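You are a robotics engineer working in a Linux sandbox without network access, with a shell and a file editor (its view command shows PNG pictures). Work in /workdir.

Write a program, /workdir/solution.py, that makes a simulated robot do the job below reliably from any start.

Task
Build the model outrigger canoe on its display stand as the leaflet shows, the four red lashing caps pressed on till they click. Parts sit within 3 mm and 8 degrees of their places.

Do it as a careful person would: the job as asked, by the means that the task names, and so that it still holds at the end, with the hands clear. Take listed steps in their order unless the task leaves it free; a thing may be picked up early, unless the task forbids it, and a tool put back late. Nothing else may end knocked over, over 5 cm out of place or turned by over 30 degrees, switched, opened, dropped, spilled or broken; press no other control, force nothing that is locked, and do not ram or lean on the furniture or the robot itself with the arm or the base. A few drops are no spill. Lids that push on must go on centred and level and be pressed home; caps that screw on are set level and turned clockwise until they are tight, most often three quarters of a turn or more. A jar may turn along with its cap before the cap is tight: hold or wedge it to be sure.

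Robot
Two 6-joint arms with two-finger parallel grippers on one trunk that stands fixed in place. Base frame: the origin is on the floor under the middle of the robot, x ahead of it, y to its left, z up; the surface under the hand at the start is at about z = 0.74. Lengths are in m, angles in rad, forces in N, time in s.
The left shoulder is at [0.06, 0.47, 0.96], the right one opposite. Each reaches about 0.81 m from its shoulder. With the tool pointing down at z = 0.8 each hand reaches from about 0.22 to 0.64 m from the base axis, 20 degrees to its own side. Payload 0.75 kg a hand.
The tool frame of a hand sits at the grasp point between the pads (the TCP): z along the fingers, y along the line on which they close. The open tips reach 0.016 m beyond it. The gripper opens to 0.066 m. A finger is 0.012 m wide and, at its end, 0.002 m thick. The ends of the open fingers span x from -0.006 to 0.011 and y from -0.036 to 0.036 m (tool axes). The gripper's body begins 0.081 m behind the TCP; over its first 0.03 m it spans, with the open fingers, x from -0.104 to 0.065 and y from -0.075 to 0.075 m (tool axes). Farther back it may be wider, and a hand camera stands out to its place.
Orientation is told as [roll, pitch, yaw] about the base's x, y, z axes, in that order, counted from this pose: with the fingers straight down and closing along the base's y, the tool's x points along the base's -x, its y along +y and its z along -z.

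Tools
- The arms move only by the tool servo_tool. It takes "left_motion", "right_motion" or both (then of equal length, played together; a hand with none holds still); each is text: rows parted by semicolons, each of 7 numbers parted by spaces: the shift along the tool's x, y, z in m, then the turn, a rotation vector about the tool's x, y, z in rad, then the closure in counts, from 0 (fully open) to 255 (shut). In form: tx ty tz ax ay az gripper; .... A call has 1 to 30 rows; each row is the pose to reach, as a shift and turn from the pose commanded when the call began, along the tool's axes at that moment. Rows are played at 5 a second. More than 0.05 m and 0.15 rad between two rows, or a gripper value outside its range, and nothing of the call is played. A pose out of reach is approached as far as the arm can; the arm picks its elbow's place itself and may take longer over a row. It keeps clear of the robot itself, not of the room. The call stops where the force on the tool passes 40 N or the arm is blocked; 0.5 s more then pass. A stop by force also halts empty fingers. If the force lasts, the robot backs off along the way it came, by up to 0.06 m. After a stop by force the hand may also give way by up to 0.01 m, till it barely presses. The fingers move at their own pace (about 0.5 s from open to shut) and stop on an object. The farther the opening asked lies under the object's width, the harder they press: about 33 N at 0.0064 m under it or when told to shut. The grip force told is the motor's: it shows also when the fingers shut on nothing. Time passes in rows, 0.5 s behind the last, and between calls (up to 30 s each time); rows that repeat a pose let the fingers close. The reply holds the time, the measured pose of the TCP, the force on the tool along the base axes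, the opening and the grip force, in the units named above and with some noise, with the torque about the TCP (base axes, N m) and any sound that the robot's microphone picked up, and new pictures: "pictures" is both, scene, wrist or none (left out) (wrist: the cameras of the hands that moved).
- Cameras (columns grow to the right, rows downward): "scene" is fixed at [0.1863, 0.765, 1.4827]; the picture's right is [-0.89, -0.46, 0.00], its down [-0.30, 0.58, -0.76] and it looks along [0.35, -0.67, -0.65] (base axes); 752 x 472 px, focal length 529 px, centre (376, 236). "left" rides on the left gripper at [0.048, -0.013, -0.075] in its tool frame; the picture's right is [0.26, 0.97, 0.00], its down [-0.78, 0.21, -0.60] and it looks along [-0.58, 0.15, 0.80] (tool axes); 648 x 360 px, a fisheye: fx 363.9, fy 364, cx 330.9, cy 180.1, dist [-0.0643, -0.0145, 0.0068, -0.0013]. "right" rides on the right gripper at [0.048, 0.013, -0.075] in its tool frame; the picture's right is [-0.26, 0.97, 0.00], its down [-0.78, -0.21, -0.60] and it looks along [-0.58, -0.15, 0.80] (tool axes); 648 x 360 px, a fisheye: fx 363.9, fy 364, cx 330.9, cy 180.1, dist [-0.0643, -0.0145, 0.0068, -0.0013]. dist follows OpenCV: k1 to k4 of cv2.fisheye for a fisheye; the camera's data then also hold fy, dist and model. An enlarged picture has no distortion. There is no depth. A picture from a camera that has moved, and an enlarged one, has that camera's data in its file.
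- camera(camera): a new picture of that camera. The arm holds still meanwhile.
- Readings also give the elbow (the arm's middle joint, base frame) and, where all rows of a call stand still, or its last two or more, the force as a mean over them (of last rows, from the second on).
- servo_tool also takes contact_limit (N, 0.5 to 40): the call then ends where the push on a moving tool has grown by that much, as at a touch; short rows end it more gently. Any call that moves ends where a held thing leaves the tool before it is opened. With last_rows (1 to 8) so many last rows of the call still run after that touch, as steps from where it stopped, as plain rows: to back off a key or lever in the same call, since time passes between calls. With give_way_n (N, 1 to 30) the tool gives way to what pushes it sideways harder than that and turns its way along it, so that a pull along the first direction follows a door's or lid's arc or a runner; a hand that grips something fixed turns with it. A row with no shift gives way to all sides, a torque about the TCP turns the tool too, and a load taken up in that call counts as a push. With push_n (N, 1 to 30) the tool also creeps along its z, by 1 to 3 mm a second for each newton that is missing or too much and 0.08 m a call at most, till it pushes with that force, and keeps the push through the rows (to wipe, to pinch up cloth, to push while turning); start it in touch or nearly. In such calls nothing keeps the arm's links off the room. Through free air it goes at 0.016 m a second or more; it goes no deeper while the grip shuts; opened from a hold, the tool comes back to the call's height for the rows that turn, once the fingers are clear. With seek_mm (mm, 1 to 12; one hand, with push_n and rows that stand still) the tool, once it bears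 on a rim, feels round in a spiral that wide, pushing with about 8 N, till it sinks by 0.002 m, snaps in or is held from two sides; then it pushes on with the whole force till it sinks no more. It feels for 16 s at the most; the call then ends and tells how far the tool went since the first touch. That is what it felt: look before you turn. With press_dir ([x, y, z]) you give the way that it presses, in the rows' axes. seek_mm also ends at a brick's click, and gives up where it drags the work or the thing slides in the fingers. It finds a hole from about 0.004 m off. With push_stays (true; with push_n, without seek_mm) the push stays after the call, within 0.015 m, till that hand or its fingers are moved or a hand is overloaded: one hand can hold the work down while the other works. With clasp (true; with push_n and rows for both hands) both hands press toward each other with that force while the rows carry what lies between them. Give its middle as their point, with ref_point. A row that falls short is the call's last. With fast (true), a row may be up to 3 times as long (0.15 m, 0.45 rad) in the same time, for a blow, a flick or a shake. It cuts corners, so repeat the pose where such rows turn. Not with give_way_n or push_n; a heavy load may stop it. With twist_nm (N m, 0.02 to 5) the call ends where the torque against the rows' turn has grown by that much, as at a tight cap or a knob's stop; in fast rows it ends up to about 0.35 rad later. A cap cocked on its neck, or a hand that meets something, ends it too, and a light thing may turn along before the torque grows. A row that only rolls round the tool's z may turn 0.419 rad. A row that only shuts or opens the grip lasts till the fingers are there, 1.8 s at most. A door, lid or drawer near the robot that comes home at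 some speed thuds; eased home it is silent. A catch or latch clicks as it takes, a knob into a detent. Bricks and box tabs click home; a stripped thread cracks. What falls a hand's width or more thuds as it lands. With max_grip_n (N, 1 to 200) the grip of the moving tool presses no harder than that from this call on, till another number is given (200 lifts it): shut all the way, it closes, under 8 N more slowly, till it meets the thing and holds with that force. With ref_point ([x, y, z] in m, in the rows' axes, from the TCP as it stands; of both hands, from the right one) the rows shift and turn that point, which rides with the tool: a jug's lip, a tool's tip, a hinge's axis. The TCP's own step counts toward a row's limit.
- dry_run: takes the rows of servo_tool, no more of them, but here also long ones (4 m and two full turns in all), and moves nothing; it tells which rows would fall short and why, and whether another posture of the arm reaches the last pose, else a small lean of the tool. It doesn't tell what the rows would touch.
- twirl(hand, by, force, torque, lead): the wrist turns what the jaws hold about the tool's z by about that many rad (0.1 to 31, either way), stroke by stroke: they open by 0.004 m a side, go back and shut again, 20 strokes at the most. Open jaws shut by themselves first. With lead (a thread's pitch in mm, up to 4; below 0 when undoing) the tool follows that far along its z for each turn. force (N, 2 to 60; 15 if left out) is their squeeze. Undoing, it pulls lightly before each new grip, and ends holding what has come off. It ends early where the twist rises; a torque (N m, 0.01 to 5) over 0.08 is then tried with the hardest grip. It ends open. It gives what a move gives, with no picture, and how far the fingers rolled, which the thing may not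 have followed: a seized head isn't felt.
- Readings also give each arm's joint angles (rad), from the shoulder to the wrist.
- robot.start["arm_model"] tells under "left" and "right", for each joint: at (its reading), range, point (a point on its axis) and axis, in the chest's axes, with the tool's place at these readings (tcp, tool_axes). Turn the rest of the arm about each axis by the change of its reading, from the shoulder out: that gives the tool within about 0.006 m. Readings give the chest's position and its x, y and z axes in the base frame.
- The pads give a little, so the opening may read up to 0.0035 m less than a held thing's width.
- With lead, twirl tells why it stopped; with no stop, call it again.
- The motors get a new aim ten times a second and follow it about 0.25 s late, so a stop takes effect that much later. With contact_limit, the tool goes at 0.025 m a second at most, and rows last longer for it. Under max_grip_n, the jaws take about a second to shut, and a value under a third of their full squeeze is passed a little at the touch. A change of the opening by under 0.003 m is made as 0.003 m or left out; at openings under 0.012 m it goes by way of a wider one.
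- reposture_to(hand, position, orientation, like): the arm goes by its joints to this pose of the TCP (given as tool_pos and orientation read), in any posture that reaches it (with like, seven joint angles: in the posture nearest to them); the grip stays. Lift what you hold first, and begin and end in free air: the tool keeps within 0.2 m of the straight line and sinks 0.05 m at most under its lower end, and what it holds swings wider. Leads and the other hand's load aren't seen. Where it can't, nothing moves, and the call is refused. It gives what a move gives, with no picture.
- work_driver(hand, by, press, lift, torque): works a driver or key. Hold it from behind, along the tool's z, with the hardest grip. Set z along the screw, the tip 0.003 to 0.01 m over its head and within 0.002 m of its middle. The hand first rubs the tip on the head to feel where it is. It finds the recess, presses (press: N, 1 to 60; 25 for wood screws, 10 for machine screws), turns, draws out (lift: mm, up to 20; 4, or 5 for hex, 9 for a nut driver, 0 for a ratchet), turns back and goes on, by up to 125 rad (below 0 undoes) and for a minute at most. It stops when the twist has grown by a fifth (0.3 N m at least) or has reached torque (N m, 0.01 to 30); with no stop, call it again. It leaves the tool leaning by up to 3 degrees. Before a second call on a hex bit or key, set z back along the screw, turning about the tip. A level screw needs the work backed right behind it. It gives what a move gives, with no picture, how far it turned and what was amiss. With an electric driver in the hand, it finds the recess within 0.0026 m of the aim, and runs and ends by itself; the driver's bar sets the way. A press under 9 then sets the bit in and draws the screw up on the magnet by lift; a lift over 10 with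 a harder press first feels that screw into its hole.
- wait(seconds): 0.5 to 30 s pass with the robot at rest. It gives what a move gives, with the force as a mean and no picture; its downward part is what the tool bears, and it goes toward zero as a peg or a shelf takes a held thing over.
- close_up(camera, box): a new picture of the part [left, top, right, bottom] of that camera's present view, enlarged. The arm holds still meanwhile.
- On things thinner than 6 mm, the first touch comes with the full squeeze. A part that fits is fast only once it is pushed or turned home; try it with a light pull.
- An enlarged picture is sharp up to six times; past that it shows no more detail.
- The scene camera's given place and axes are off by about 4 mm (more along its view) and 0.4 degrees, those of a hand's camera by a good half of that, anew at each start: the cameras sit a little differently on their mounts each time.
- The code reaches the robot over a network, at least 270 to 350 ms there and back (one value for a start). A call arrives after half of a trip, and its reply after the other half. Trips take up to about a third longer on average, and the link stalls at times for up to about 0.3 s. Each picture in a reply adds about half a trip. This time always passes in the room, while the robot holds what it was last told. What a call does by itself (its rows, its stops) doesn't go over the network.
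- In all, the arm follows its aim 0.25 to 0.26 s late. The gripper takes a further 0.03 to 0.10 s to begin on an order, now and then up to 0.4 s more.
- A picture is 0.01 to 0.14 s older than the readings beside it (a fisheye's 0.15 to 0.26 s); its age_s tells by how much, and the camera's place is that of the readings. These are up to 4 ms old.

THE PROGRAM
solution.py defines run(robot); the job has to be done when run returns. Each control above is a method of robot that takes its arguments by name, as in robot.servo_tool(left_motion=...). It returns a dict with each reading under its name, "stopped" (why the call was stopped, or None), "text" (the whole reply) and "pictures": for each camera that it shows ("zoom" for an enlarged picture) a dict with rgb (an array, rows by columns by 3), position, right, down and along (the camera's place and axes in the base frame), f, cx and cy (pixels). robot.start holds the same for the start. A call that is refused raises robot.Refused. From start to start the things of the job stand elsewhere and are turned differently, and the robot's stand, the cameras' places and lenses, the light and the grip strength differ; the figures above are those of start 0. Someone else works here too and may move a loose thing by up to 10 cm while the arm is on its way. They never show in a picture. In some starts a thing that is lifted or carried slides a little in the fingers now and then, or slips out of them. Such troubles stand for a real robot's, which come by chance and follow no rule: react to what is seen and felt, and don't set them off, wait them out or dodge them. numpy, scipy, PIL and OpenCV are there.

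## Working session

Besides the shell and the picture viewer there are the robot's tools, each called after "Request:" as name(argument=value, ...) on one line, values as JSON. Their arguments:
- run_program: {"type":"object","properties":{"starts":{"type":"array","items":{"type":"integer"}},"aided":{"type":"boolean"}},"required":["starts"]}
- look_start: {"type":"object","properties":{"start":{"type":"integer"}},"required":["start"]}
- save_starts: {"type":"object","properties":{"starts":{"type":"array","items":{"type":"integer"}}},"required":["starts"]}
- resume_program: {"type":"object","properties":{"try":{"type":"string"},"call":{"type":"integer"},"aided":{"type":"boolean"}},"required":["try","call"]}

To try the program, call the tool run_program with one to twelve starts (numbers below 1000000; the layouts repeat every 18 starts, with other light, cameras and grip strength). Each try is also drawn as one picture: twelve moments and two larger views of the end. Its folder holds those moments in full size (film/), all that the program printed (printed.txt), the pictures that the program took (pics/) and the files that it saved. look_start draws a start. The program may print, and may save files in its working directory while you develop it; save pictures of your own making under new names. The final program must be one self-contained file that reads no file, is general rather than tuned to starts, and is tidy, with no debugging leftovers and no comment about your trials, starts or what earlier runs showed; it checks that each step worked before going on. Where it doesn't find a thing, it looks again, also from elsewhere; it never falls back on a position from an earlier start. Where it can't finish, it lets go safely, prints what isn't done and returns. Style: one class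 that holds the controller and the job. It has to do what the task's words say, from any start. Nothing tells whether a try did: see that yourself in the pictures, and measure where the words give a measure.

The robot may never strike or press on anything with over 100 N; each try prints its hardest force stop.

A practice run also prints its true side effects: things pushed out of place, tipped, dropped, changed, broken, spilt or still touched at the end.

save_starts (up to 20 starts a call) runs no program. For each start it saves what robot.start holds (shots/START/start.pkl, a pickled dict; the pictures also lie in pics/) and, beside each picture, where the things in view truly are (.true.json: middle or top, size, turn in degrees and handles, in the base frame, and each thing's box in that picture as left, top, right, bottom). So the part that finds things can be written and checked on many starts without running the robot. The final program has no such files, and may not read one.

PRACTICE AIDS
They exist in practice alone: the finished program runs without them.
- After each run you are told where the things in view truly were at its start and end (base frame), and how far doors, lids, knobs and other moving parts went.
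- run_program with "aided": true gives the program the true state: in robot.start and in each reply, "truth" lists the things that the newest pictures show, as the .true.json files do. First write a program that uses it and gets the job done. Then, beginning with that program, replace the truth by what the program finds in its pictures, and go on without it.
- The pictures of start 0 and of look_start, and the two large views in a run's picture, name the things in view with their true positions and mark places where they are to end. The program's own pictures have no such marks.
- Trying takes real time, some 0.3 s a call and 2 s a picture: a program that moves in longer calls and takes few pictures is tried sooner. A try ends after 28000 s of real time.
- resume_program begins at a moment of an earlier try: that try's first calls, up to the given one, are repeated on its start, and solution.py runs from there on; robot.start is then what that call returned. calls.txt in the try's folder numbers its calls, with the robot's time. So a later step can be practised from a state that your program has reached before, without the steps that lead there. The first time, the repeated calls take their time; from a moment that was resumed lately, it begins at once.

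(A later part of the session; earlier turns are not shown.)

```bash
cd /workdir/src; cat geo.py forms.py shapes.py
```

```text
import itertools
import math
from types import SimpleNamespace as Record

import cv2
import numpy as np
from scipy.spatial import ConvexHull, cKDTree
from scipy.spatial.transform import Rotation

# ------------------------------------------------------------------ geometry

MM = 1e-3
X, Y, Z = np.eye(3)
DOWN = np.diag([-1.0, 1.0, -1.0])
TABLE = 0.74
norm = np.linalg.norm


def unit(v):
    return v / np.maximum(norm(v, axis=-1, keepdims=True), 1e-12)


def rotation(vector):
    return cv2.Rodrigues(np.asarray(vector, float))[0]


def swing(a, b):
    """The least rotation that turns the direction a into b."""
    axis = np.cross(a, b)
    return rotation(unit(axis if norm(axis) > 1e-9 else np.cross(a, X if abs(a[0]) < 0.9 else Y)) * math.atan2(norm(axis), a @ b))


def frame(R=np.eye(3), p=(0, 0, 0)):
    T = np.eye(4)
    T[:3, :3], T[:3, 3] = R, p
    return T


def placed(x=0, y=0, z=0, yaw=0):
    """A frame at a place given in mm, turned about the vertical."""
    return frame(rotation(Z * yaw), np.array([x, y, z]) * MM)


def inverse(T):
    return frame(T[:3, :3].T, -T[:3, :3].T @ T[:3, 3])


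def apply(T, points):
    return points @ T[:3, :3].T + T[:3, 3]


def shifted(T, shift):
    T = T.copy()
    T[..., :3, 3] += shift
    return T


def twist(d):
    """The frame for six numbers: a shift and a rotation vector."""
    return frame(rotation(d[3:]), d[:3])


def untwist(T):
    return np.concatenate([T[:3, 3], Rotation.from_matrix(T[:3, :3]).as_rotvec()])


def adjoint(T):
    """Carries a twist from the frame T into its parent frame."""
    (x, y, z), A = T[:3, 3], np.zeros((6, 6))
    A[:3, :3] = A[3:, 3:] = T[:3, :3]
    A[:3, 3:] = np.array([[0, -z, y], [z, 0, -x], [-y, x, 0]]) @ T[:3, :3]
    return A


def between(A, B, share):
    d = untwist(inverse(A) @ B)
    return A @ twist(d * share)


def angle(A, B):
    """The angle by which the frames A and B are turned against each other."""
    return math.acos(min(1, max(-1, ((A[:3, :3] * B[:3, :3]).sum() - 1) / 2)))


def heading(T):
    return math.atan2(T[1, 0], T[0, 0])


def spread(shift, turn):
    """The covariance of a twist from its standard deviations (mm, rad)."""
    return np.diag(np.r_[np.broadcast_to(shift, 3) * MM, np.broadcast_to(turn, 3)] ** 2)


# ------------------------------------------------------------------ the arms

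HANDS = ("left", "right")
OTHER = {"left": "right", "right": "left"}
SIDE = {"left": 1, "right": -1}
SHOULDER = {hand: np.array([0.06, 0.47 * SIDE[hand], 0.96]) for hand in HANDS}
UPPER_ARM, FOREARM, HAND = np.array([0.06, 0, 0.3]), 0.3, 0.2
JOINT_RANGE = np.array([[-2.0, -1.7, 0.35, -2.9, 0.22, -2.98], [2.0, 1.19, 3.0, 2.9, 2.16, 2.98]])


def links(hand, q):
    """The frames of the six joints, and last that of the tool."""
    s = -SIDE[hand]
    steps = ((Z * s, SHOULDER[hand]), (Y, 0 * Z), (Y, UPPER_ARM), (Z * s, Z * FOREARM), (Y, 0 * Z), (Z * s, 0 * Z))
    frames = [np.eye(4)]
    for (axis, offset), turn in zip(steps, q):
        frames.append(frames[-1] @ frame(rotation(axis * turn), offset))
    return np.array(frames[1:] + [frames[-1] @ frame(p=Z * HAND)])


def tool_at(hand, q):
    return links(hand, q)[-1]


def jacobian(hand, q):
    """The tool's twist, in its own frame, per turn of each joint."""
    *joints, tool = links(hand, q)
    back, s = inverse(tool), -SIDE[hand]
    return np.array([adjoint(back @ T)[:, k] * sign for T, k, sign in zip(joints, (5, 4, 4, 5, 4, 5), (s, 1, 1, s, 1, s))]).T


def joints_for(hand, T):
    """The joint angles, elbow up, that put the tool at T (one pose or many) or stretch the arm toward it."""
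    x, y, z = np.moveaxis(T[..., :3, 3] - T[..., :3, 2] * HAND - SHOULDER[hand], -1, 0)
    upper, out, s = norm(UPPER_ARM), np.hypot(x, y), -SIDE[hand]
    far = np.minimum(np.hypot(out, z) + 1e-9, upper + FOREARM - 1e-6)
    yaw, slope = np.arctan2(y, x), np.arctan2(out, z)
    lift = slope - np.arccos(np.minimum((upper**2 + far**2 - FOREARM**2) / (2 * upper * far), 1)) - math.atan2(UPPER_ARM[0], UPPER_ARM[2])
    pitch = slope + np.arccos(np.maximum((FOREARM**2 + far**2 - upper**2) / (2 * FOREARM * far), -1))
    rx, ry, rz = np.moveaxis(T[..., :3, :3], (-2, -1), (0, 1))
    rx, ry = np.cos(yaw) * rx + np.sin(yaw) * ry, np.cos(yaw) * ry - np.sin(yaw) * rx
    rx, rz = np.cos(pitch) * rx - np.sin(pitch) * rz, np.sin(pitch) * rx + np.cos(pitch) * rz
    bend = np.arccos(np.clip(rz[2], -1, 1))
    return np.stack([s * yaw, lift, pitch - lift, s * np.arctan2(ry[2], rx[2]), bend, s * np.arctan2(rz[1], -rz[0])], -1)


def leeway(q):
    """How far the nearest joint is from the end of its usable range."""
    return np.minimum(q - JOINT_RANGE[0], JOINT_RANGE[1] - q).min(-1)
from geo import *

# ------------------------------------------------------------------ shapes (given in mm)

FACES = 26


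def loft(rings, tone=None, lumps=None):
    """A piece through rings of corners: its edges (two ends, two face normals) and its convex lumps."""
    V = np.array(rings, float) * MM
    W = np.roll(V, -1, 1)
    ends = np.cross(V, W).sum(1)[:, None] + 0 * V
    N = unit(np.concatenate([-ends[:1], np.cross(W[1:] - V[:-1], V[1:] - W[:-1]), ends[-1:]]))
    N = N * np.sign((ends[0, 0] + ends[-1, 0]) @ (V[-1].mean(0) - V[0].mean(0)))
    around = np.stack([V, W, N[:-1], N[1:]], 2).reshape(-1, 4, 3)
    along = np.stack([V[:-1], V[1:], N[1:-1], np.roll(N[1:-1], 1, 1)], 2).reshape(-1, 4, 3)
    lumps = [V[:, corners] for corners in lumps] if lumps else [V[i:i + 2] for i in range(len(V) - 1)]
    return Record(edges=np.concatenate([around, along]), lumps=[lump.reshape(-1, 3) for lump in lumps], tone=tone)


def oblong(x0, x1, y0, y1, z):
    return [(x0, y0, z), (x1, y0, z), (x1, y1, z), (x0, y1, z)]


def circle(x, y, z, radius, count=24):
    turn = np.arange(count) * 2 * np.pi / count
    return np.c_[x + radius * np.cos(turn), y + radius * np.sin(turn), np.full(count, z)]


def box(x0, x1, y0, y1, z0, z1, tone=None):
    return loft([oblong(x0, x1, y0, y1, z0), oblong(x0, x1, y0, y1, z1)], tone)


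def lathe(x, y, profile, tone=None):
    return loft([circle(x, y, z, radius) for radius, z in profile], tone)


def peg(x, radius, foot, top, tone=None):
    return lathe(x, 0, [(radius, foot), (radius, top - 2.2), (radius - 1, top)], tone)


def slab(outline, half, tone=None, lumps=None):
    return loft([[(x, y, z) for x, z in outline] for y in (-half, half)], tone, lumps)


def boat(stations, section, deck, tone):
    """A body with a flat deck, alike at both ends, from stations (x, half width, keel height)."""
    section = [*section, *[(-a, b) for a, b in section[::-1]]]
    return loft([[(end * x, w * a, keel + (deck - keel) * b) for a, b in section]
                 for end in (-1, 1) for x, w, keel in stations[::end]], tone)


def mark(points, normal=Z, closed=True):
    """A line on a surface, such as the rim of a hole."""
    P = np.array(points, float) * MM
    N = np.broadcast_to(normal, P.shape)
    edges = np.stack([P, np.roll(P, -1, 0), N, 0 * N], 1)
    return Record(edges=edges if closed else edges[:-1], lumps=[], tone=None)


def dots(centres, radius, half):
    """Round inlays on both faces of a slab."""
    return [mark(circle(x, z, side * half, radius, 12)[:, [0, 2, 1]], side * Y) for x, z in centres for side in (-1, 1)]


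def largest_faces(hull):
    a, b, c = hull.points[hull.simplices.T]
    _, first, face = np.unique(hull.equations[:, :3].round(2) + 0.0, axis=0, return_index=True, return_inverse=True)
    return hull.equations[first[np.argsort(-np.bincount(face.ravel(), norm(np.cross(b - a, c - a), axis=1)))[:FACES]]]


def shape(*pieces, cuts=()):
    """Joins pieces to a shape; edges within the boxes in cuts are left out."""
    edges = np.concatenate([piece.edges for piece in pieces])
    lumps = [lump for piece in pieces for lump in piece.lumps]
    tones = [piece.tone for piece in pieces for _ in piece.lumps]
    planes, skin = np.tile([0, 0, 0, -1.0], (len(lumps), FACES, 1)), []
    for i, lump in enumerate(lumps):
        hull = ConvexHull(lump)
        faces = largest_faces(hull)
        planes[i, :len(faces)] = faces
        for corners, plane in zip(lump[hull.simplices], hull.equations):
            n = int(norm(corners - np.roll(corners, 1, 0), axis=1).max() / (4 * MM)) + 1
            u, v = np.triu_indices(n + 1)
            points = np.c_[u, v - u, n - v] / n @ corners
            skin.append(np.c_[points, np.tile([*plane[:3], i], (len(points), 1))])
    skin = np.concatenate(skin)
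    skin = skin[np.unique((skin[:, :3] / (4 * MM)).round(), axis=0, return_index=True)[1]]
    centres = np.array([(lump.min(0) + lump.max(0)) / 2 for lump in lumps])
    corners = np.concatenate(lumps)
    centre, hull = (corners.min(0) + corners.max(0)) / 2, ConvexHull(corners)
    bounds = np.r_[np.c_[np.eye(3), -corners.max(0)], np.c_[-np.eye(3), corners.min(0)]]
    return Record(edges=edges, sharp=(edges[:, 2] * edges[:, 3]).sum(1) < 0.8, cuts=np.reshape(cuts, (-1, 3, 2)) * MM,
                  planes=planes, centres=centres, radii=np.array([norm(p - c, axis=1).max() for p, c in zip(lumps, centres)]),
                  skin=skin[:, :3], normals=skin[:, 3:6], tones=np.array(tones, object)[skin[:, 6].astype(int)],
                  hull=np.r_[largest_faces(hull), bounds], corners=corners[hull.vertices],
                  centre=centre, radius=norm(corners - centre, axis=1).max())
from forms import *


def stand_shape():
    board, thick = 12, 3.5
    pieces = [box(-150, 150, -175 / 2, 175 / 2, 0, board, "blue")]
    for s in (-1, 1):
        for x, y, outer, low, high, bed, top in ((60, 55, 28.2, 20.5, 24.0, 24.8, 34.0), (50, -61, 18.5, 10.1, 16.4, 25.5, 34.7)):
            x0, x1 = s * x - thick, s * x + thick
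            pieces.append(box(x0, x1, y - outer, y + outer, board, bed, "dark"))
            pieces += [loft([oblong(x0, x1, y + k * low, y + k * outer, bed), oblong(x0, x1, y + k * high, y + k * outer, top)], "dark") for k in (-1, 1)]
        x, y, radius, top = s * 128.3, -5.3, 9.3, 30.3
        pieces += [lathe(x, y, [(radius, board), (radius, top)]), mark(circle(x, y, top, 4.0))]
    return shape(*pieces)


def hull_shape():
    deck, beam, well, notch = 39.4, 23.4, (68.7, 14.3), 7.2
    stations = [(70, beam, 0), (110, 21.8, 0), (140, 19.4, 1.1), (165, 16.2, 4.8), (185, 13.0, 14.7), (205, 7.3, 25.5)]
    pieces = [boat(stations, [(0.64, 0), (0.89, 0.29), (1, 1)], deck, "rust"), mark(oblong(-well[0], well[0], -well[1], well[1], deck))]
    for (x, a, b), s in itertools.product(((128, 4.5, 4.5), (178, 7.1, 3.6)), (-1, 1)):
        pieces.append(mark(oblong(s * x - a, s * x + a, -b, b, deck)))
    pieces += [peg(x, 3.0, deck, 59, "pale") for x in (-85, 85)]
    for x, j, k in itertools.product((-46, 0, 46), (-1, 1), (-1, 1)):
        pieces.append(mark([(x + j * notch, k * well[1], deck), (x + j * notch, k * beam, deck)], closed=False))
    return shape(*pieces, cuts=[(x - 7, x + 7, -30, 30, 38, 42) for x in (-46, 0, 46)])


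def float_shape():
    deck, post, top = 17.6, 5.7, 38.7
    stations = [(90, 10.3, 0), (115, 9.5, 0), (135, 6.8, 4.9), (150, 2.5, 11.2)]
    pieces = [boat(stations, [(0.55, 0), (0.88, 0.22), (1, 0.65), (0.72, 1)], deck, "pale")]
    for x in (-85, 85):
        pieces += [lathe(x, 0, [(post, deck), (post, top)], "dark"), peg(x, 3.0, top, 59, "pale")]
    return shape(*pieces)


def seat_shape():
    half, length, key, step, top = 7.0, 25.9, 14.1, 8.9, 21.3
    return shape(box(-half, half, -length, length, step, top, "pale"), box(-half, half, -key, key, 0, step, "pale"))


def boom_shape():
    half, length, top, hole = 7.1, 74.8, 8.8, 3.3
    return shape(box(-half, half, -length, length, 0, top, "orange"), peg(0, 2.7, top, 19),
                 *[mark(circle(0, y, top, hole)) for y in (-58, 58)])


def cap_shape():
    radius = 7.8
    return shape(lathe(0, 0, [(radius, 0), (radius, 16)], "red"))


def platform_shape():
    length, half, top, hole = 97.9, 23.0, 8.0, 3.0
    return shape(box(-length, length, -half, half, 0, top, "yellow"), *[peg(x, 2.6, top, 19) for x in (-36, 36)],
                 *[mark(circle(x, 0, top, hole)) for x in (-85, 85)])


def tiki_shape():
    return shape(lathe(0, 0, [(10.5, 0), (9.7, 13.8), (10.7, 18.3), (8.1, 24.0), (10.8, 28.5), (10.8, 41.6), (8.0, 47.3)], "dark"))


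def drum_shape():
    radius, band, top = 12.4, 26, 29.4
    return shape(lathe(0, 0, [(12.2, 0), (9.8, 6.2), (11.8, 11.6), (radius, band)]), lathe(0, 0, [(radius, band), (radius, top)], "white"))


def tenon():
    length, half = 7.3, 3.1
    return box(-length, length, -half, half, -15.2, 0, "dark")


def prow_shape():
    half = 5.8
    outline = [(-13.7, 0), (11.7, 0), (11.8, 5.7), (-11.6, 14.6), (-40.2, 20.9), (-52.4, 30.4), (-58.0, 25.7), (-64.5, 21.5), (-54.8, 15.0), (-34.2, 6.9)]
    return shape(slab(outline, half, "dark", [[0, 1, 2, 3, 9], [3, 4, 8, 9], [4, 5, 6, 8], [6, 7, 8]]), tenon(), *dots([(-53.0, 23.3)], 2.4, half))


def stern_shape():
    half = 5.9
    outline = [(-12.1, 0), (12.3, 0), (26.5, 20.2), (32.6, 50.6), (34.4, 76.6), (19.3, 76.6), (16.1, 50.6), (7.1, 26.7), (-13.2, 8.2)]
    return shape(slab(outline, half, "dark", [[0, 1, 2, 7, 8], [2, 3, 6, 7], [3, 4, 5, 6]]), tenon(),
                 *dots([(16.9, 26.4), (24.5, 47.6), (27.1, 66.8)], 3.5, half))


def paddle_shape():
    radius, blade = 3.2, [(3.8, 62.0), (10.8, 80.5), (9.9, 97.5), (4.2, 108.2)]
    outline = [*blade, (0, 110), *[(-x, z) for x, z in blade[::-1]]]
    return shape(lathe(0, 0, [(radius, 0), (radius, 68)], "orange"), slab(outline, 2.1, "orange"))


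def sail_shape(mast, cloth, tone):
    post = loft([oblong(-w, w, -w, w, z) for w, z in mast], "dark")
    return shape(post, slab(cloth, 1, tone, [[0, 1, 2, 8, 9, 10], [2, 3, 5, 6, 7, 8], [3, 4, 5]]))


def large_sail_shape():
    cloth = [(4, 55.2), (3, 228.8), (24.5, 210.7), (49.1, 224.0), (69.4, 265.0), (88.9, 209.4), (88.0, 161.2), (80.0, 120.4), (58.3, 81.3), (38.8, 64.2), (20.3, 58.3)]
    return sail_shape([(4, 0), (4.1, 60), (2.4, 235.4)], cloth, "beige")


def small_sail_shape():
    cloth = [(4, 53.9), (3, 166.1), (18.5, 148.0), (36.1, 161.0), (52.0, 205.0), (63.4, 170.1), (64.2, 139.8), (60.8, 106.8), (48.6, 79.9), (27.6, 63.7), (14.9, 57.3)]
    return sail_shape([(4, 0), (3.8, 60), (1.9, 173.0)], cloth, "red")


def rack_shape(length, half, top):
    return shape(box(-length, length, -half, half, 0, top, "pale"))


def paddle_rack_shape():
    return rack_shape(60.3, 15.0, 20.7)


def post_rack_shape():
    return rack_shape(95.4, 16.0, 18.5)


def sail_rack_shape():
    return rack_shape(85.5, 18.2, 18.1)


def rail_shape():
    half, length, cross, top = 4.7, 61.2, 30.4, 4.4
    return shape(box(-half, half, -length, length, 0, top, "pale"), *[box(-cross, cross, y - half, y + half, 0, top, "pale") for y in (-length, length)])


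def finger_shape(side):
    rings = [(-1.5, 8.7, 0.01, 1.5, 16), (-22.0, 23.5, 5.5, 20.0, -40), (-31, 31, 7, 27, -62)]
    return shape(loft([oblong(x0, x1, side * y0, side * y1, z) for x0, x1, y0, y1, z in rings]), cuts=[(-99, 99, -99, 99, -99, -12)])
```

```bash
cd /workdir/src; cat sight.py body.py kit.py
```

```text
from shapes import *

# ------------------------------------------------------------------ edges in pictures

DIRECTIONS = 12
CHANNELS = np.array([[0.35, 0.45, 0.2], [1.5, -1.5, 0], [0.55, 0.55, -1.1]], np.float32)


def camera_frame(picture):
    u, _, v = np.linalg.svd(np.array([picture["right"], picture["down"], picture["along"]]).T)
    return frame(u @ v, picture["position"])


def make_view(picture):
    """A pinhole picture as log brightness and two log colour ratios."""
    rgb = np.asarray(picture["rgb"])
    image = np.log(cv2.GaussianBlur(rgb.astype(np.float32), (0, 0), 0.8) + 14) @ CHANNELS.T
    image[..., 1:] = cv2.GaussianBlur(image[..., 1:], (0, 0), 0.8)
    return Record(rgb=rgb, image=image, f=picture["f"], centre=np.array([picture["cx"], picture["cy"]]) - 0.5,
                  size=np.array(rgb.shape[1::-1]), distances=None)


def project(view, points):
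    return points[..., :2] / np.maximum(points[..., 2:], 1e-3) * view.f + view.centre


def inside(view, points):
    pixels = project(view, points)
    return (points[..., 2] > 0.03) & (pixels > 4).all(-1) & (pixels < view.size - 5).all(-1)


def hidden(form, T, points, grow):
    """Which camera-frame points the shape at T hides, with its faces moved out by grow."""
    back = inverse(T)
    eye, rays = back[:3, 3], points @ T[:3, :3]
    lengths = norm(rays, axis=1)
    rays = rays / lengths[:, None]
    centres, radii = form.centres - eye, form.radii + max(grow, 0)
    at = rays @ centres.T
    ray, lump = np.nonzero(((centres**2).sum(1) - at**2 < radii**2) & (at - radii < lengths[:, None]) & (at + radii > 0))
    hit = np.zeros(len(points), bool)
    if len(ray):
        planes = form.planes[lump]
        slope = np.einsum("npk,nk->np", planes[..., :3], rays[ray])
        cross = (grow - planes[..., :3] @ eye - planes[..., 3]) / np.where(slope == 0, 1e-12, slope)
        enter, leave = np.where(slope < 0, cross, 0).max(1), np.where(slope >= 0, cross, np.inf).min(1)
        hit[ray[enter < np.minimum(leave, lengths[ray] - 0.3 * MM)]] = True
    return hit


def unhidden(points, keep, covers):
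    for form, T, grow in covers:
        if len(keep):
            keep = keep[~hidden(form, T, points[keep], grow)]
    return keep


def thinned(items, count):
    return items if len(items) <= count else items[np.linspace(0, len(items) - 1, count).astype(int)]


def outline(view, form, T, covers=(), count=300):
    """Points on those edges of the shape at T (camera frame) that the view should show."""
    E = form.edges
    to_eye = unit(inverse(T)[:3, 3] - (E[:, 0] + E[:, 1]) / 2)
    one, two = (E[:, 2] * to_eye).sum(1), (E[:, 3] * to_eye).sum(1)
    rim = ((one > 0) != (two > 0)) & (E[:, 3].any(1) | (one > 0.2))
    edge = np.nonzero(rim | (one > 0.05) & (two > 0.05) & form.sharp)[0]
    a, b = apply(T, E[edge, 0]), apply(T, E[edge, 1])
    lengths = norm(np.cross(b - a, unit(a + b)), axis=1) * view.f / np.maximum((a + b)[:, 2] / 2, 0.04)
    run = np.r_[0, np.cumsum(lengths)]
    at = np.arange(2, run[-1], 4)
    k = np.searchsorted(run, at) - 1
    edge, share = edge[k], (at - run[k]) / lengths[k]
    local = E[edge, 0] + share[:, None] * (E[edge, 1] - E[edge, 0])
    points = apply(T, local)
    shown = inside(view, points)
    for cut in form.cuts:
        shown &= ~((local > cut[:, 0]) & (local < cut[:, 1])).all(1)
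    keep = thinned(unhidden(points, thinned(np.nonzero(shown)[0], 2 * count), [(form, T, -0.2 * MM), *covers]), count)
    edge, points = edge[keep], points[keep]
    ways = unit(E[edge, 1] - E[edge, 0])
    pixels = project(view, points)
    along = unit(project(view, points + 1e-4 * ways @ T[:3, :3].T) - pixels)
    return Record(edge=edge, share=share[keep], local=local[keep], ways=ways, points=points, pixels=pixels, normals=along[:, ::-1] * [-1, 1])


def pixel_motion(view, points):
    """The motion in pixels of camera-frame points per twist of them in that frame."""
    x, y, z = points.T
    gain = view.f / z
    per_shift = np.stack([np.c_[gain, 0 * z, -gain * x / z], np.c_[0 * z, gain, -gain * y / z]], 1)
    return np.concatenate([per_shift, np.cross(points[:, None], per_shift)], 2)


def edge_distances(view):
    """For each direction, every pixel's distance to the nearest edge of that direction."""
    if view.distances is None:
        smooth = cv2.GaussianBlur(view.image, (0, 0), 0.9)
        gx, gy = (cv2.Sobel(smooth, cv2.CV_32F, *order, scale=1 / 8) for order in ((1, 0), (0, 1)))
        a, b, c = (gx * gx).sum(2), (gx * gy).sum(2), (gy * gy).sum(2)
        turn, size = np.arctan2(2 * b, a - c) / 2, 8000 * np.sqrt((a + c + np.hypot(a - c, 2 * b)) / 2)
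        low = max(100, 3.2 * np.median(size[::4, ::4]))
        edges = cv2.Canny(*[np.clip(size * f(turn), -32000, 32000).astype(np.int16) for f in (np.cos, np.sin)], low, 1.7 * low, L2gradient=True) > 0
        aligned = [np.abs((turn * DIRECTIONS / np.pi - i + DIRECTIONS / 2) % DIRECTIONS - DIRECTIONS / 2) < 1.1 for i in range(DIRECTIONS)]
        view.distances = np.stack([np.minimum(cv2.distanceTransform((~(edges & m)).astype(np.uint8), cv2.DIST_L2, 3), 250) for m in aligned])
    return view.distances


def closeness(view, pixels, normals, tolerance):
    """From 1 where a point lies on an edge of its direction down to 0 at the tolerance."""
    direction = np.round(np.arctan2(normals[..., 1], normals[..., 0]) * DIRECTIONS / np.pi).astype(int) % DIRECTIONS
    at = np.round(pixels).astype(int)
    held = np.clip(at, 0, view.size - 1)
    near = 1 - (edge_distances(view)[direction, held[..., 1], held[..., 0]] / tolerance) ** 2
    return np.where((at == held).all(-1), np.maximum(near, 0), 0.15)


def hunt(view, pixels, normals, motion, covariance, budget=8000):
    """Searches, from coarse to fine, for the change that lays pixels + motion @ change on edges."""
    some = thinned(np.arange(len(pixels)), 160)
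    pixels, normals, motion = pixels[some], normals[some], motion[some]
    variance, axes = np.linalg.eigh(covariance)
    basis = axes * np.sqrt(np.maximum(variance, 0))
    across = np.einsum("ni,nij->nj", normals, motion) @ basis
    variance, axes = np.linalg.eigh(across.T @ across / len(pixels))
    basis, reach = basis @ axes[:, :-9:-1], np.sqrt(np.maximum(variance[:-9:-1], 1e-9))
    if reach[0] < 1.2:
        return np.zeros(len(basis))
    moves, step = (motion @ basis).astype(np.float32), 2.0
    while np.prod(2 * np.floor(3 * reach / step + 0.3) + 1) > budget:
        step *= 1.1
    grid = np.meshgrid(*[np.arange(-n, n + 1) * step / r for r, n in zip(reach, np.floor(3 * reach / step + 0.3))])
    tries = np.stack(grid, -1).reshape(-1, len(reach))
    tries, random = tries[(tries**2).sum(1) < 14], np.random.default_rng(0)
    while True:
        moved = pixels + (moves @ tries.T.astype(np.float32)).transpose(2, 0, 1)
        score = closeness(view, moved, normals, 1.5 * step + 1).mean(1) - 0.005 * (tries**2).sum(1)
        if step < 1.6:
            return basis @ tries[score.argmax()]
        best, rest = [], tries[np.argsort(-score)[:400]]
        while len(rest) and len(best) < 24:
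            best.append(rest[0])
            rest = rest[norm((rest - rest[0]) * reach, axis=1) > 0.8 * step]
        scatter = random.normal(size=(len(best), 60, len(reach))) * np.minimum(0.45 * step / reach, 0.6)
        tries, step = np.concatenate([best, (np.array(best)[:, None] + scatter).reshape(-1, len(reach))]), step * 0.65


def crossings(view, pixels, normals, reach):
    """The offsets and strengths of the edges that cross each point's normal."""
    steps = np.arange(-reach - 2, reach + 3, dtype=np.float32)
    lines = [cv2.remap(view.image, ((pixels + a * normals[:, ::-1] * [1, -1])[:, None] + steps[:, None] * normals[:, None]).astype(np.float32),
                       None, cv2.INTER_LINEAR, borderMode=cv2.BORDER_REPLICATE) for a in (-3, -1.5, 0, 1.5, 3)]
    mean = sum(lines) / len(lines)
    slope, sideways = norm(mean[:, 2:] - mean[:, :-2], axis=2) / 2, norm(lines[3] - lines[1], axis=2)[:, 2:-2] / 3
    a, b, c = slope[:, :-2], slope[:, 1:-1], slope[:, 2:]
    peak = (b >= a) & (b > c)
    offsets = steps[2:-2] + np.where(peak, (a - c) / np.minimum(2 * (a - 2 * b + c), -1e-9), 0)
    return offsets, peak * np.clip((b - 0.008) / 0.05, 0, 1) * np.clip(1.6 - 2 * sideways / (b + 1e-6), 0, 1)


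def nearest_crossing(offsets, strengths, expected, width):
    """For each point the likeliest of its crossings, and how far to trust it."""
    odds = strengths * np.exp(-0.5 * ((offsets - expected[:, None]) / width) ** 2)
    best = np.arange(len(odds)), odds.argmax(1)
    return offsets[best], odds[best] / (odds.sum(1) + 0.15)
from sight import *

# ------------------------------------------------------------------ the gripper

FINGERS = {side: finger_shape(side) for side in (-1, 1)}
PAD = np.array([3.5, 0, 11]) * MM
WIDEST = 0.066
CLOSURES = ([0, 0.0099, 0.019, 0.035, 0.05, WIDEST], [255, 220, 180, 120, 60, 0])
STIFFNESS = np.array([43, 265, 227, 10.4, 37, 10.4])
WOBBLE = np.array([1.5, 2, 2, 3, 3, 3]) * 1e-3
# Friction leaves each joint this far from its aim (rad), after turning backward and forward.
LAG = np.array([[3, 50, 13, 3.5, 5, 3], [-3, 3, 3, -3, -6, -2.5]]) * 1e-3


def gripper_body(hand):
    """The rail, wrist, motor and camera."""
    y = -13 * SIDE[hand]
    return [box(-23, 23, -79, 79, -109, -74), box(-37, 32, -34, 34, -225, -100), box(-110, -37, -26, 26, -149, -97), box(23, 69, y - 15, y + 15, -99, -72)]


JAWS = [*[loft([oblong(-2, 9, 0, s * 2, 16), oblong(-32, 32, s * 5, s * 28, -62)]) for s in (-1, 1)],
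        *[box(-32, 32, s * 5, s * 28, -80, -62) for s in (-1, 1)]]
BODY = {hand: shape(*gripper_body(hand)) for hand in HANDS}
GRIPPER = {hand: shape(*JAWS, *gripper_body(hand)) for hand in HANDS}
GRIPPER_SIDES = np.array([-1, 1, -1, 1, 0, 0, 0, 0])
GRIPPER_SLACK = np.array([0, 0, 2, 2, 4, 4, 4, 3]) * MM
LIMBS = {1: shape(box(-30, 85, -55, 55, -30, 325)), 2: shape(box(-28, 28, -42, 42, -25, 300))}


def gripper_gap(hand, points, opening):
    """The least gap between the gripper and points in the tool's frame."""
    near = points[(np.abs(points - [-0.02, 0, -0.1]) < [0.125, 0.115, 0.155]).all(1)]
    if not len(near):
        return 0.03
    planes = GRIPPER[hand].planes[:, :6]
    reach = planes[..., 3] - planes[..., 1] * GRIPPER_SIDES[:, None] * opening / 2 - GRIPPER_SLACK[:, None]
    return (planes[..., :3].reshape(-1, 3) @ near.T + reach.reshape(-1, 1)).reshape(-1, 6, len(near)).max(1).min()


def gripper_points(hand, opening, step=1):
    """Points on the gripper's surface, in the tool's frame."""
    return np.concatenate([BODY[hand].skin[::6 * step**2], *[form.skin[::step] + Y * side * opening / 2 for side, form in FINGERS.items()]])


def tip_height(T, opening):
    """How high the lowest corner of the fingertips is."""
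    x, y, z, height = np.moveaxis(T[..., 2, :], -1, 0)
    return height + z * 0.016 + np.minimum(x * -0.002, x * 0.009) - np.abs(y) * (opening / 2 + 0.002)


def body_height(hand, T):
    return (T[..., 2, :3] @ BODY[hand].corners.T).min(-1) + T[..., 2, 3]


def spread_for(width):
    """The opening with which the fingers go around something of this width."""
    return np.minimum(WIDEST, width + 13 * MM)


def raised(T, width):
    """A grasp's pose, moved up a little where the fingertips would touch the table."""
    return shifted(T, np.clip(TABLE + 1.5 * MM - tip_height(T, spread_for(width)), 0, 5 * MM)[..., None] * Z)
from body import *

# ------------------------------------------------------------------ the kit


def site(point, closing, up, width, most=120, turns=1):
    """The grasps at a point of a part: the pads close along closing, and the tool leans from -up about that line."""
    grasps = []
    for lean, flip, turn in itertools.product(np.radians(np.arange(-most, most + 1, 12)), (1, -1), range(turns)):
        spin = rotation(up * np.pi * turn / turns)
        y, z = spin @ unit(np.array(closing)) * flip, spin @ rotation(unit(np.array(closing)) * lean) @ -up
        R = np.c_[np.cross(y, z), y, z]
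        grasps.append(Record(T=frame(R, np.array(point) * MM - R @ PAD), point=np.array(point) * MM, width=width * MM))
    return grasps


def edgewise(point, closing, width):
    """The grasps on the edges of a flat part, which are the only ones while it lies on a face."""
    return [grasp for side in (-1, 1) for grasp in site(point, closing, side * Y, width, 48)]


def rest(form, weight_at, down):
    """The pose on a table, with its weight over the origin, of a shape that lies on the face its weight bears on along down."""
    faces = ConvexHull(form.corners).equations
    heights = -faces[:, :3] @ weight_at - faces[:, 3]
    face = np.argmax(faces[:, :3] @ down / heights)
    R = swing(faces[face, :3], -Z)
    return frame(R, Z * heights[face] - R @ weight_at)


def kind(form, turns, weight_at, downs, *sites):
    """A kind of part: its shape, the turns about z that leave it alike, its centre of mass, how it can lie and its grasps."""
    grasps = [grasp for grasps in sites for grasp in grasps
              if min(gripper_gap(hand, apply(inverse(grasp.T), form.skin), grasp.width + 6 * MM) for hand in HANDS) > 0]
    turns, weight_at = np.array([placed(yaw=2 * np.pi * i / turns) for i in range(turns)]), np.array(weight_at) * MM
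    return Record(form=form, turns=turns, weight_at=weight_at, grasps=grasps, rests=[rest(form, weight_at, down) for down in downs],
                  gaps={}, tools=np.array([turns @ grasp.T for grasp in grasps]), widths=np.array([[grasp.width] for grasp in grasps]))


def sail_sites(heights):
    return [site((0, 0, z), Y, Z, 8 if z < 100 else 6) for z in heights] + [edgewise((0, 0, 42), X, 8)]


KINDS = {
    "stand": kind(stand_shape(), 1, (0, 0, 7), [-Z], *[site((s * x, y, 24), Y, Z, width, 48) for s in (-1, 1) for x, y, width in ((50, -61, 37), (60, 55, 56.4))]),
    "float": kind(float_shape(), 2, (0, 0, 11), [-Z, Y], *[site((x, 0, 9), Y, Z, 20.6, 72) for x in (0, 24)]),
    "hull": kind(hull_shape(), 2, (0, 0, 20), [-Z, Y], *[site((x, 0, 25), Y, Z, 45.5, 60) for x in (0, 23)]),
    "seat": kind(seat_shape(), 2, (0, 0, 12), [-Z, X, Z], *[site((0, y, 14), X, Z, 14, 180) for y in (0, 17)], site((0, 0, 16.5), Y, Z, 51.8, 180)),
    "boom": kind(boom_shape(), 2, (0, 0, 4.5), [-Z, X, unit(Z + X * 0.9)], *[site((0, y, 6), X, Z, 14.2, 180) for y in (0, 28)]),
    "cap": kind(cap_shape(), 24, (0, 0, 8), [-Z, Z, X], site((0, 0, 10), Y, Z, 15.6, 180)),
    "platform": kind(platform_shape(), 2, (0, 0, 4), [-Z, unit(Z + Y * 0.4)], *[site((x, 0, 6), Y, Z, 46, 72) for x in (0, 20, 60)]),
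    "tiki": kind(tiki_shape(), 1, (0, 0, 24), [-Z, X, Y, -X, -Y], site((0, 0, 35), Y, Z, 21.6, 96, 8), site((0, 0, 9), Y, Z, 20.2, 120, 2)),
    "drum": kind(drum_shape(), 24, (0, 0, 16), [-Z, Z, X], site((0, 0, 19), Y, Z, 24.4, 180)),
    "prow": kind(prow_shape(), 1, (-20, 0, 9), [Y, -Y], *[site((x, 0, z), Y, Z, 11.6) for x, z in ((-6, 8), (-28, 12), (-52, 22))],
                 edgewise((-24, 0, 10.5), (0.27, 0, 0.96), 13.5), edgewise((-42, 0, 16), (0.45, 0, 0.89), 11.5)),
    "stern": kind(stern_shape(), 1, (15, 0, 26), [Y, -Y], *[site((x, 0, z), Y, Z, 11.6) for x, z in ((8, 14), (20, 36), (26, 62))],
                  edgewise((21, 0, 38), (0.96, 0, -0.27), 17)),
    "paddle": kind(paddle_shape(), 2, (0, 0, 70), [Y], site((0, 0, 88), Y, Z, 4.2), site((0, 0, 50), Y, Z, 6.4), edgewise((0, 0, 50), X, 6.4)),
    "large_sail": kind(large_sail_shape(), 1, (25, 0, 130), [Y, -Y], *sail_sites((80, 130, 200))),
    "small_sail": kind(small_sail_shape(), 1, (17, 0, 100), [Y, -Y], *sail_sites((75, 105, 140))),
    "paddle_rack": kind(paddle_rack_shape(), 2, (0, 0, 2), [-Z]),
    "post_rack": kind(post_rack_shape(), 2, (0, 0, 2), [-Z]),
    "sail_rack": kind(sail_rack_shape(), 2, (0, 0, 2), [-Z]),
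    "rail": kind(rail_shape(), 2, (0, 0, 2), [-Z]),
}


def leaflet():
    """The steps in the leaflet's order.

    Each has a part's place on the stand (mm), how deep the part goes in, and its joints: the step that holds it there
    and the point of the part that first engages.
    """
    steps = []

    def step(name, place, depth, *joints):
        steps.append(Record(kind=name, T=placed(*place), depth=depth * MM, thing=None, done=False, clicked=False,
                            hosts=[host for host, _ in joints], points=np.array([point for _, point in joints]) * MM))
        return steps[-1]

    keel, foot = 22, (0, 0, 0)
    deck = keel + 40
    stand = step("stand", (0, 0, 0), 0)
    outrigger = step("float", (0, -61, keel), 12, (stand, (-50, 0, 0)), (stand, (50, 0, 0)))
    hull = step("hull", (0, 55, keel), 12, (stand, (-60, 0, 0)), (stand, (60, 0, 0)))
    for x in (46, 0, -46):
        step("seat", (x, 55, deck - 13.2), 13.2, (hull, foot))
    booms = [step("boom", (x, -3, deck), 19, (hull, (0, 58, 0)), (outrigger, (0, -58, 0))) for x in (85, -85)]
    for host, x in itertools.product((hull, outrigger), (85, -85)):
        step("cap", (x, host.T[1, 3] / MM, deck + 8.8), 10.2, (host, foot))
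    platform = step("platform", (0, -3, deck + 8.8), 10.2, (booms[0], (85, 0, 0)), (booms[1], (-85, 0, 0)))
    step("tiki", (-36, -3, deck + 16.8), 11, (platform, foot))
    step("drum", (36, -3, deck + 16.8), 11, (platform, foot))
    step("prow", (-178, 55, deck), 15.2, (hull, (0, 0, -15.2)))
    step("stern", (178, 55, deck), 15.2, (hull, (0, 0, -15.2)))
    for x in (128.3, -128.3):
        step("paddle", (x, -5.3, 12), 18.3, (stand, foot))
    step("large_sail", (-128, 55, deck - 20), 20, (hull, foot))
    step("small_sail", (128, 55, deck - 20), 20, (hull, foot))
    return steps
```

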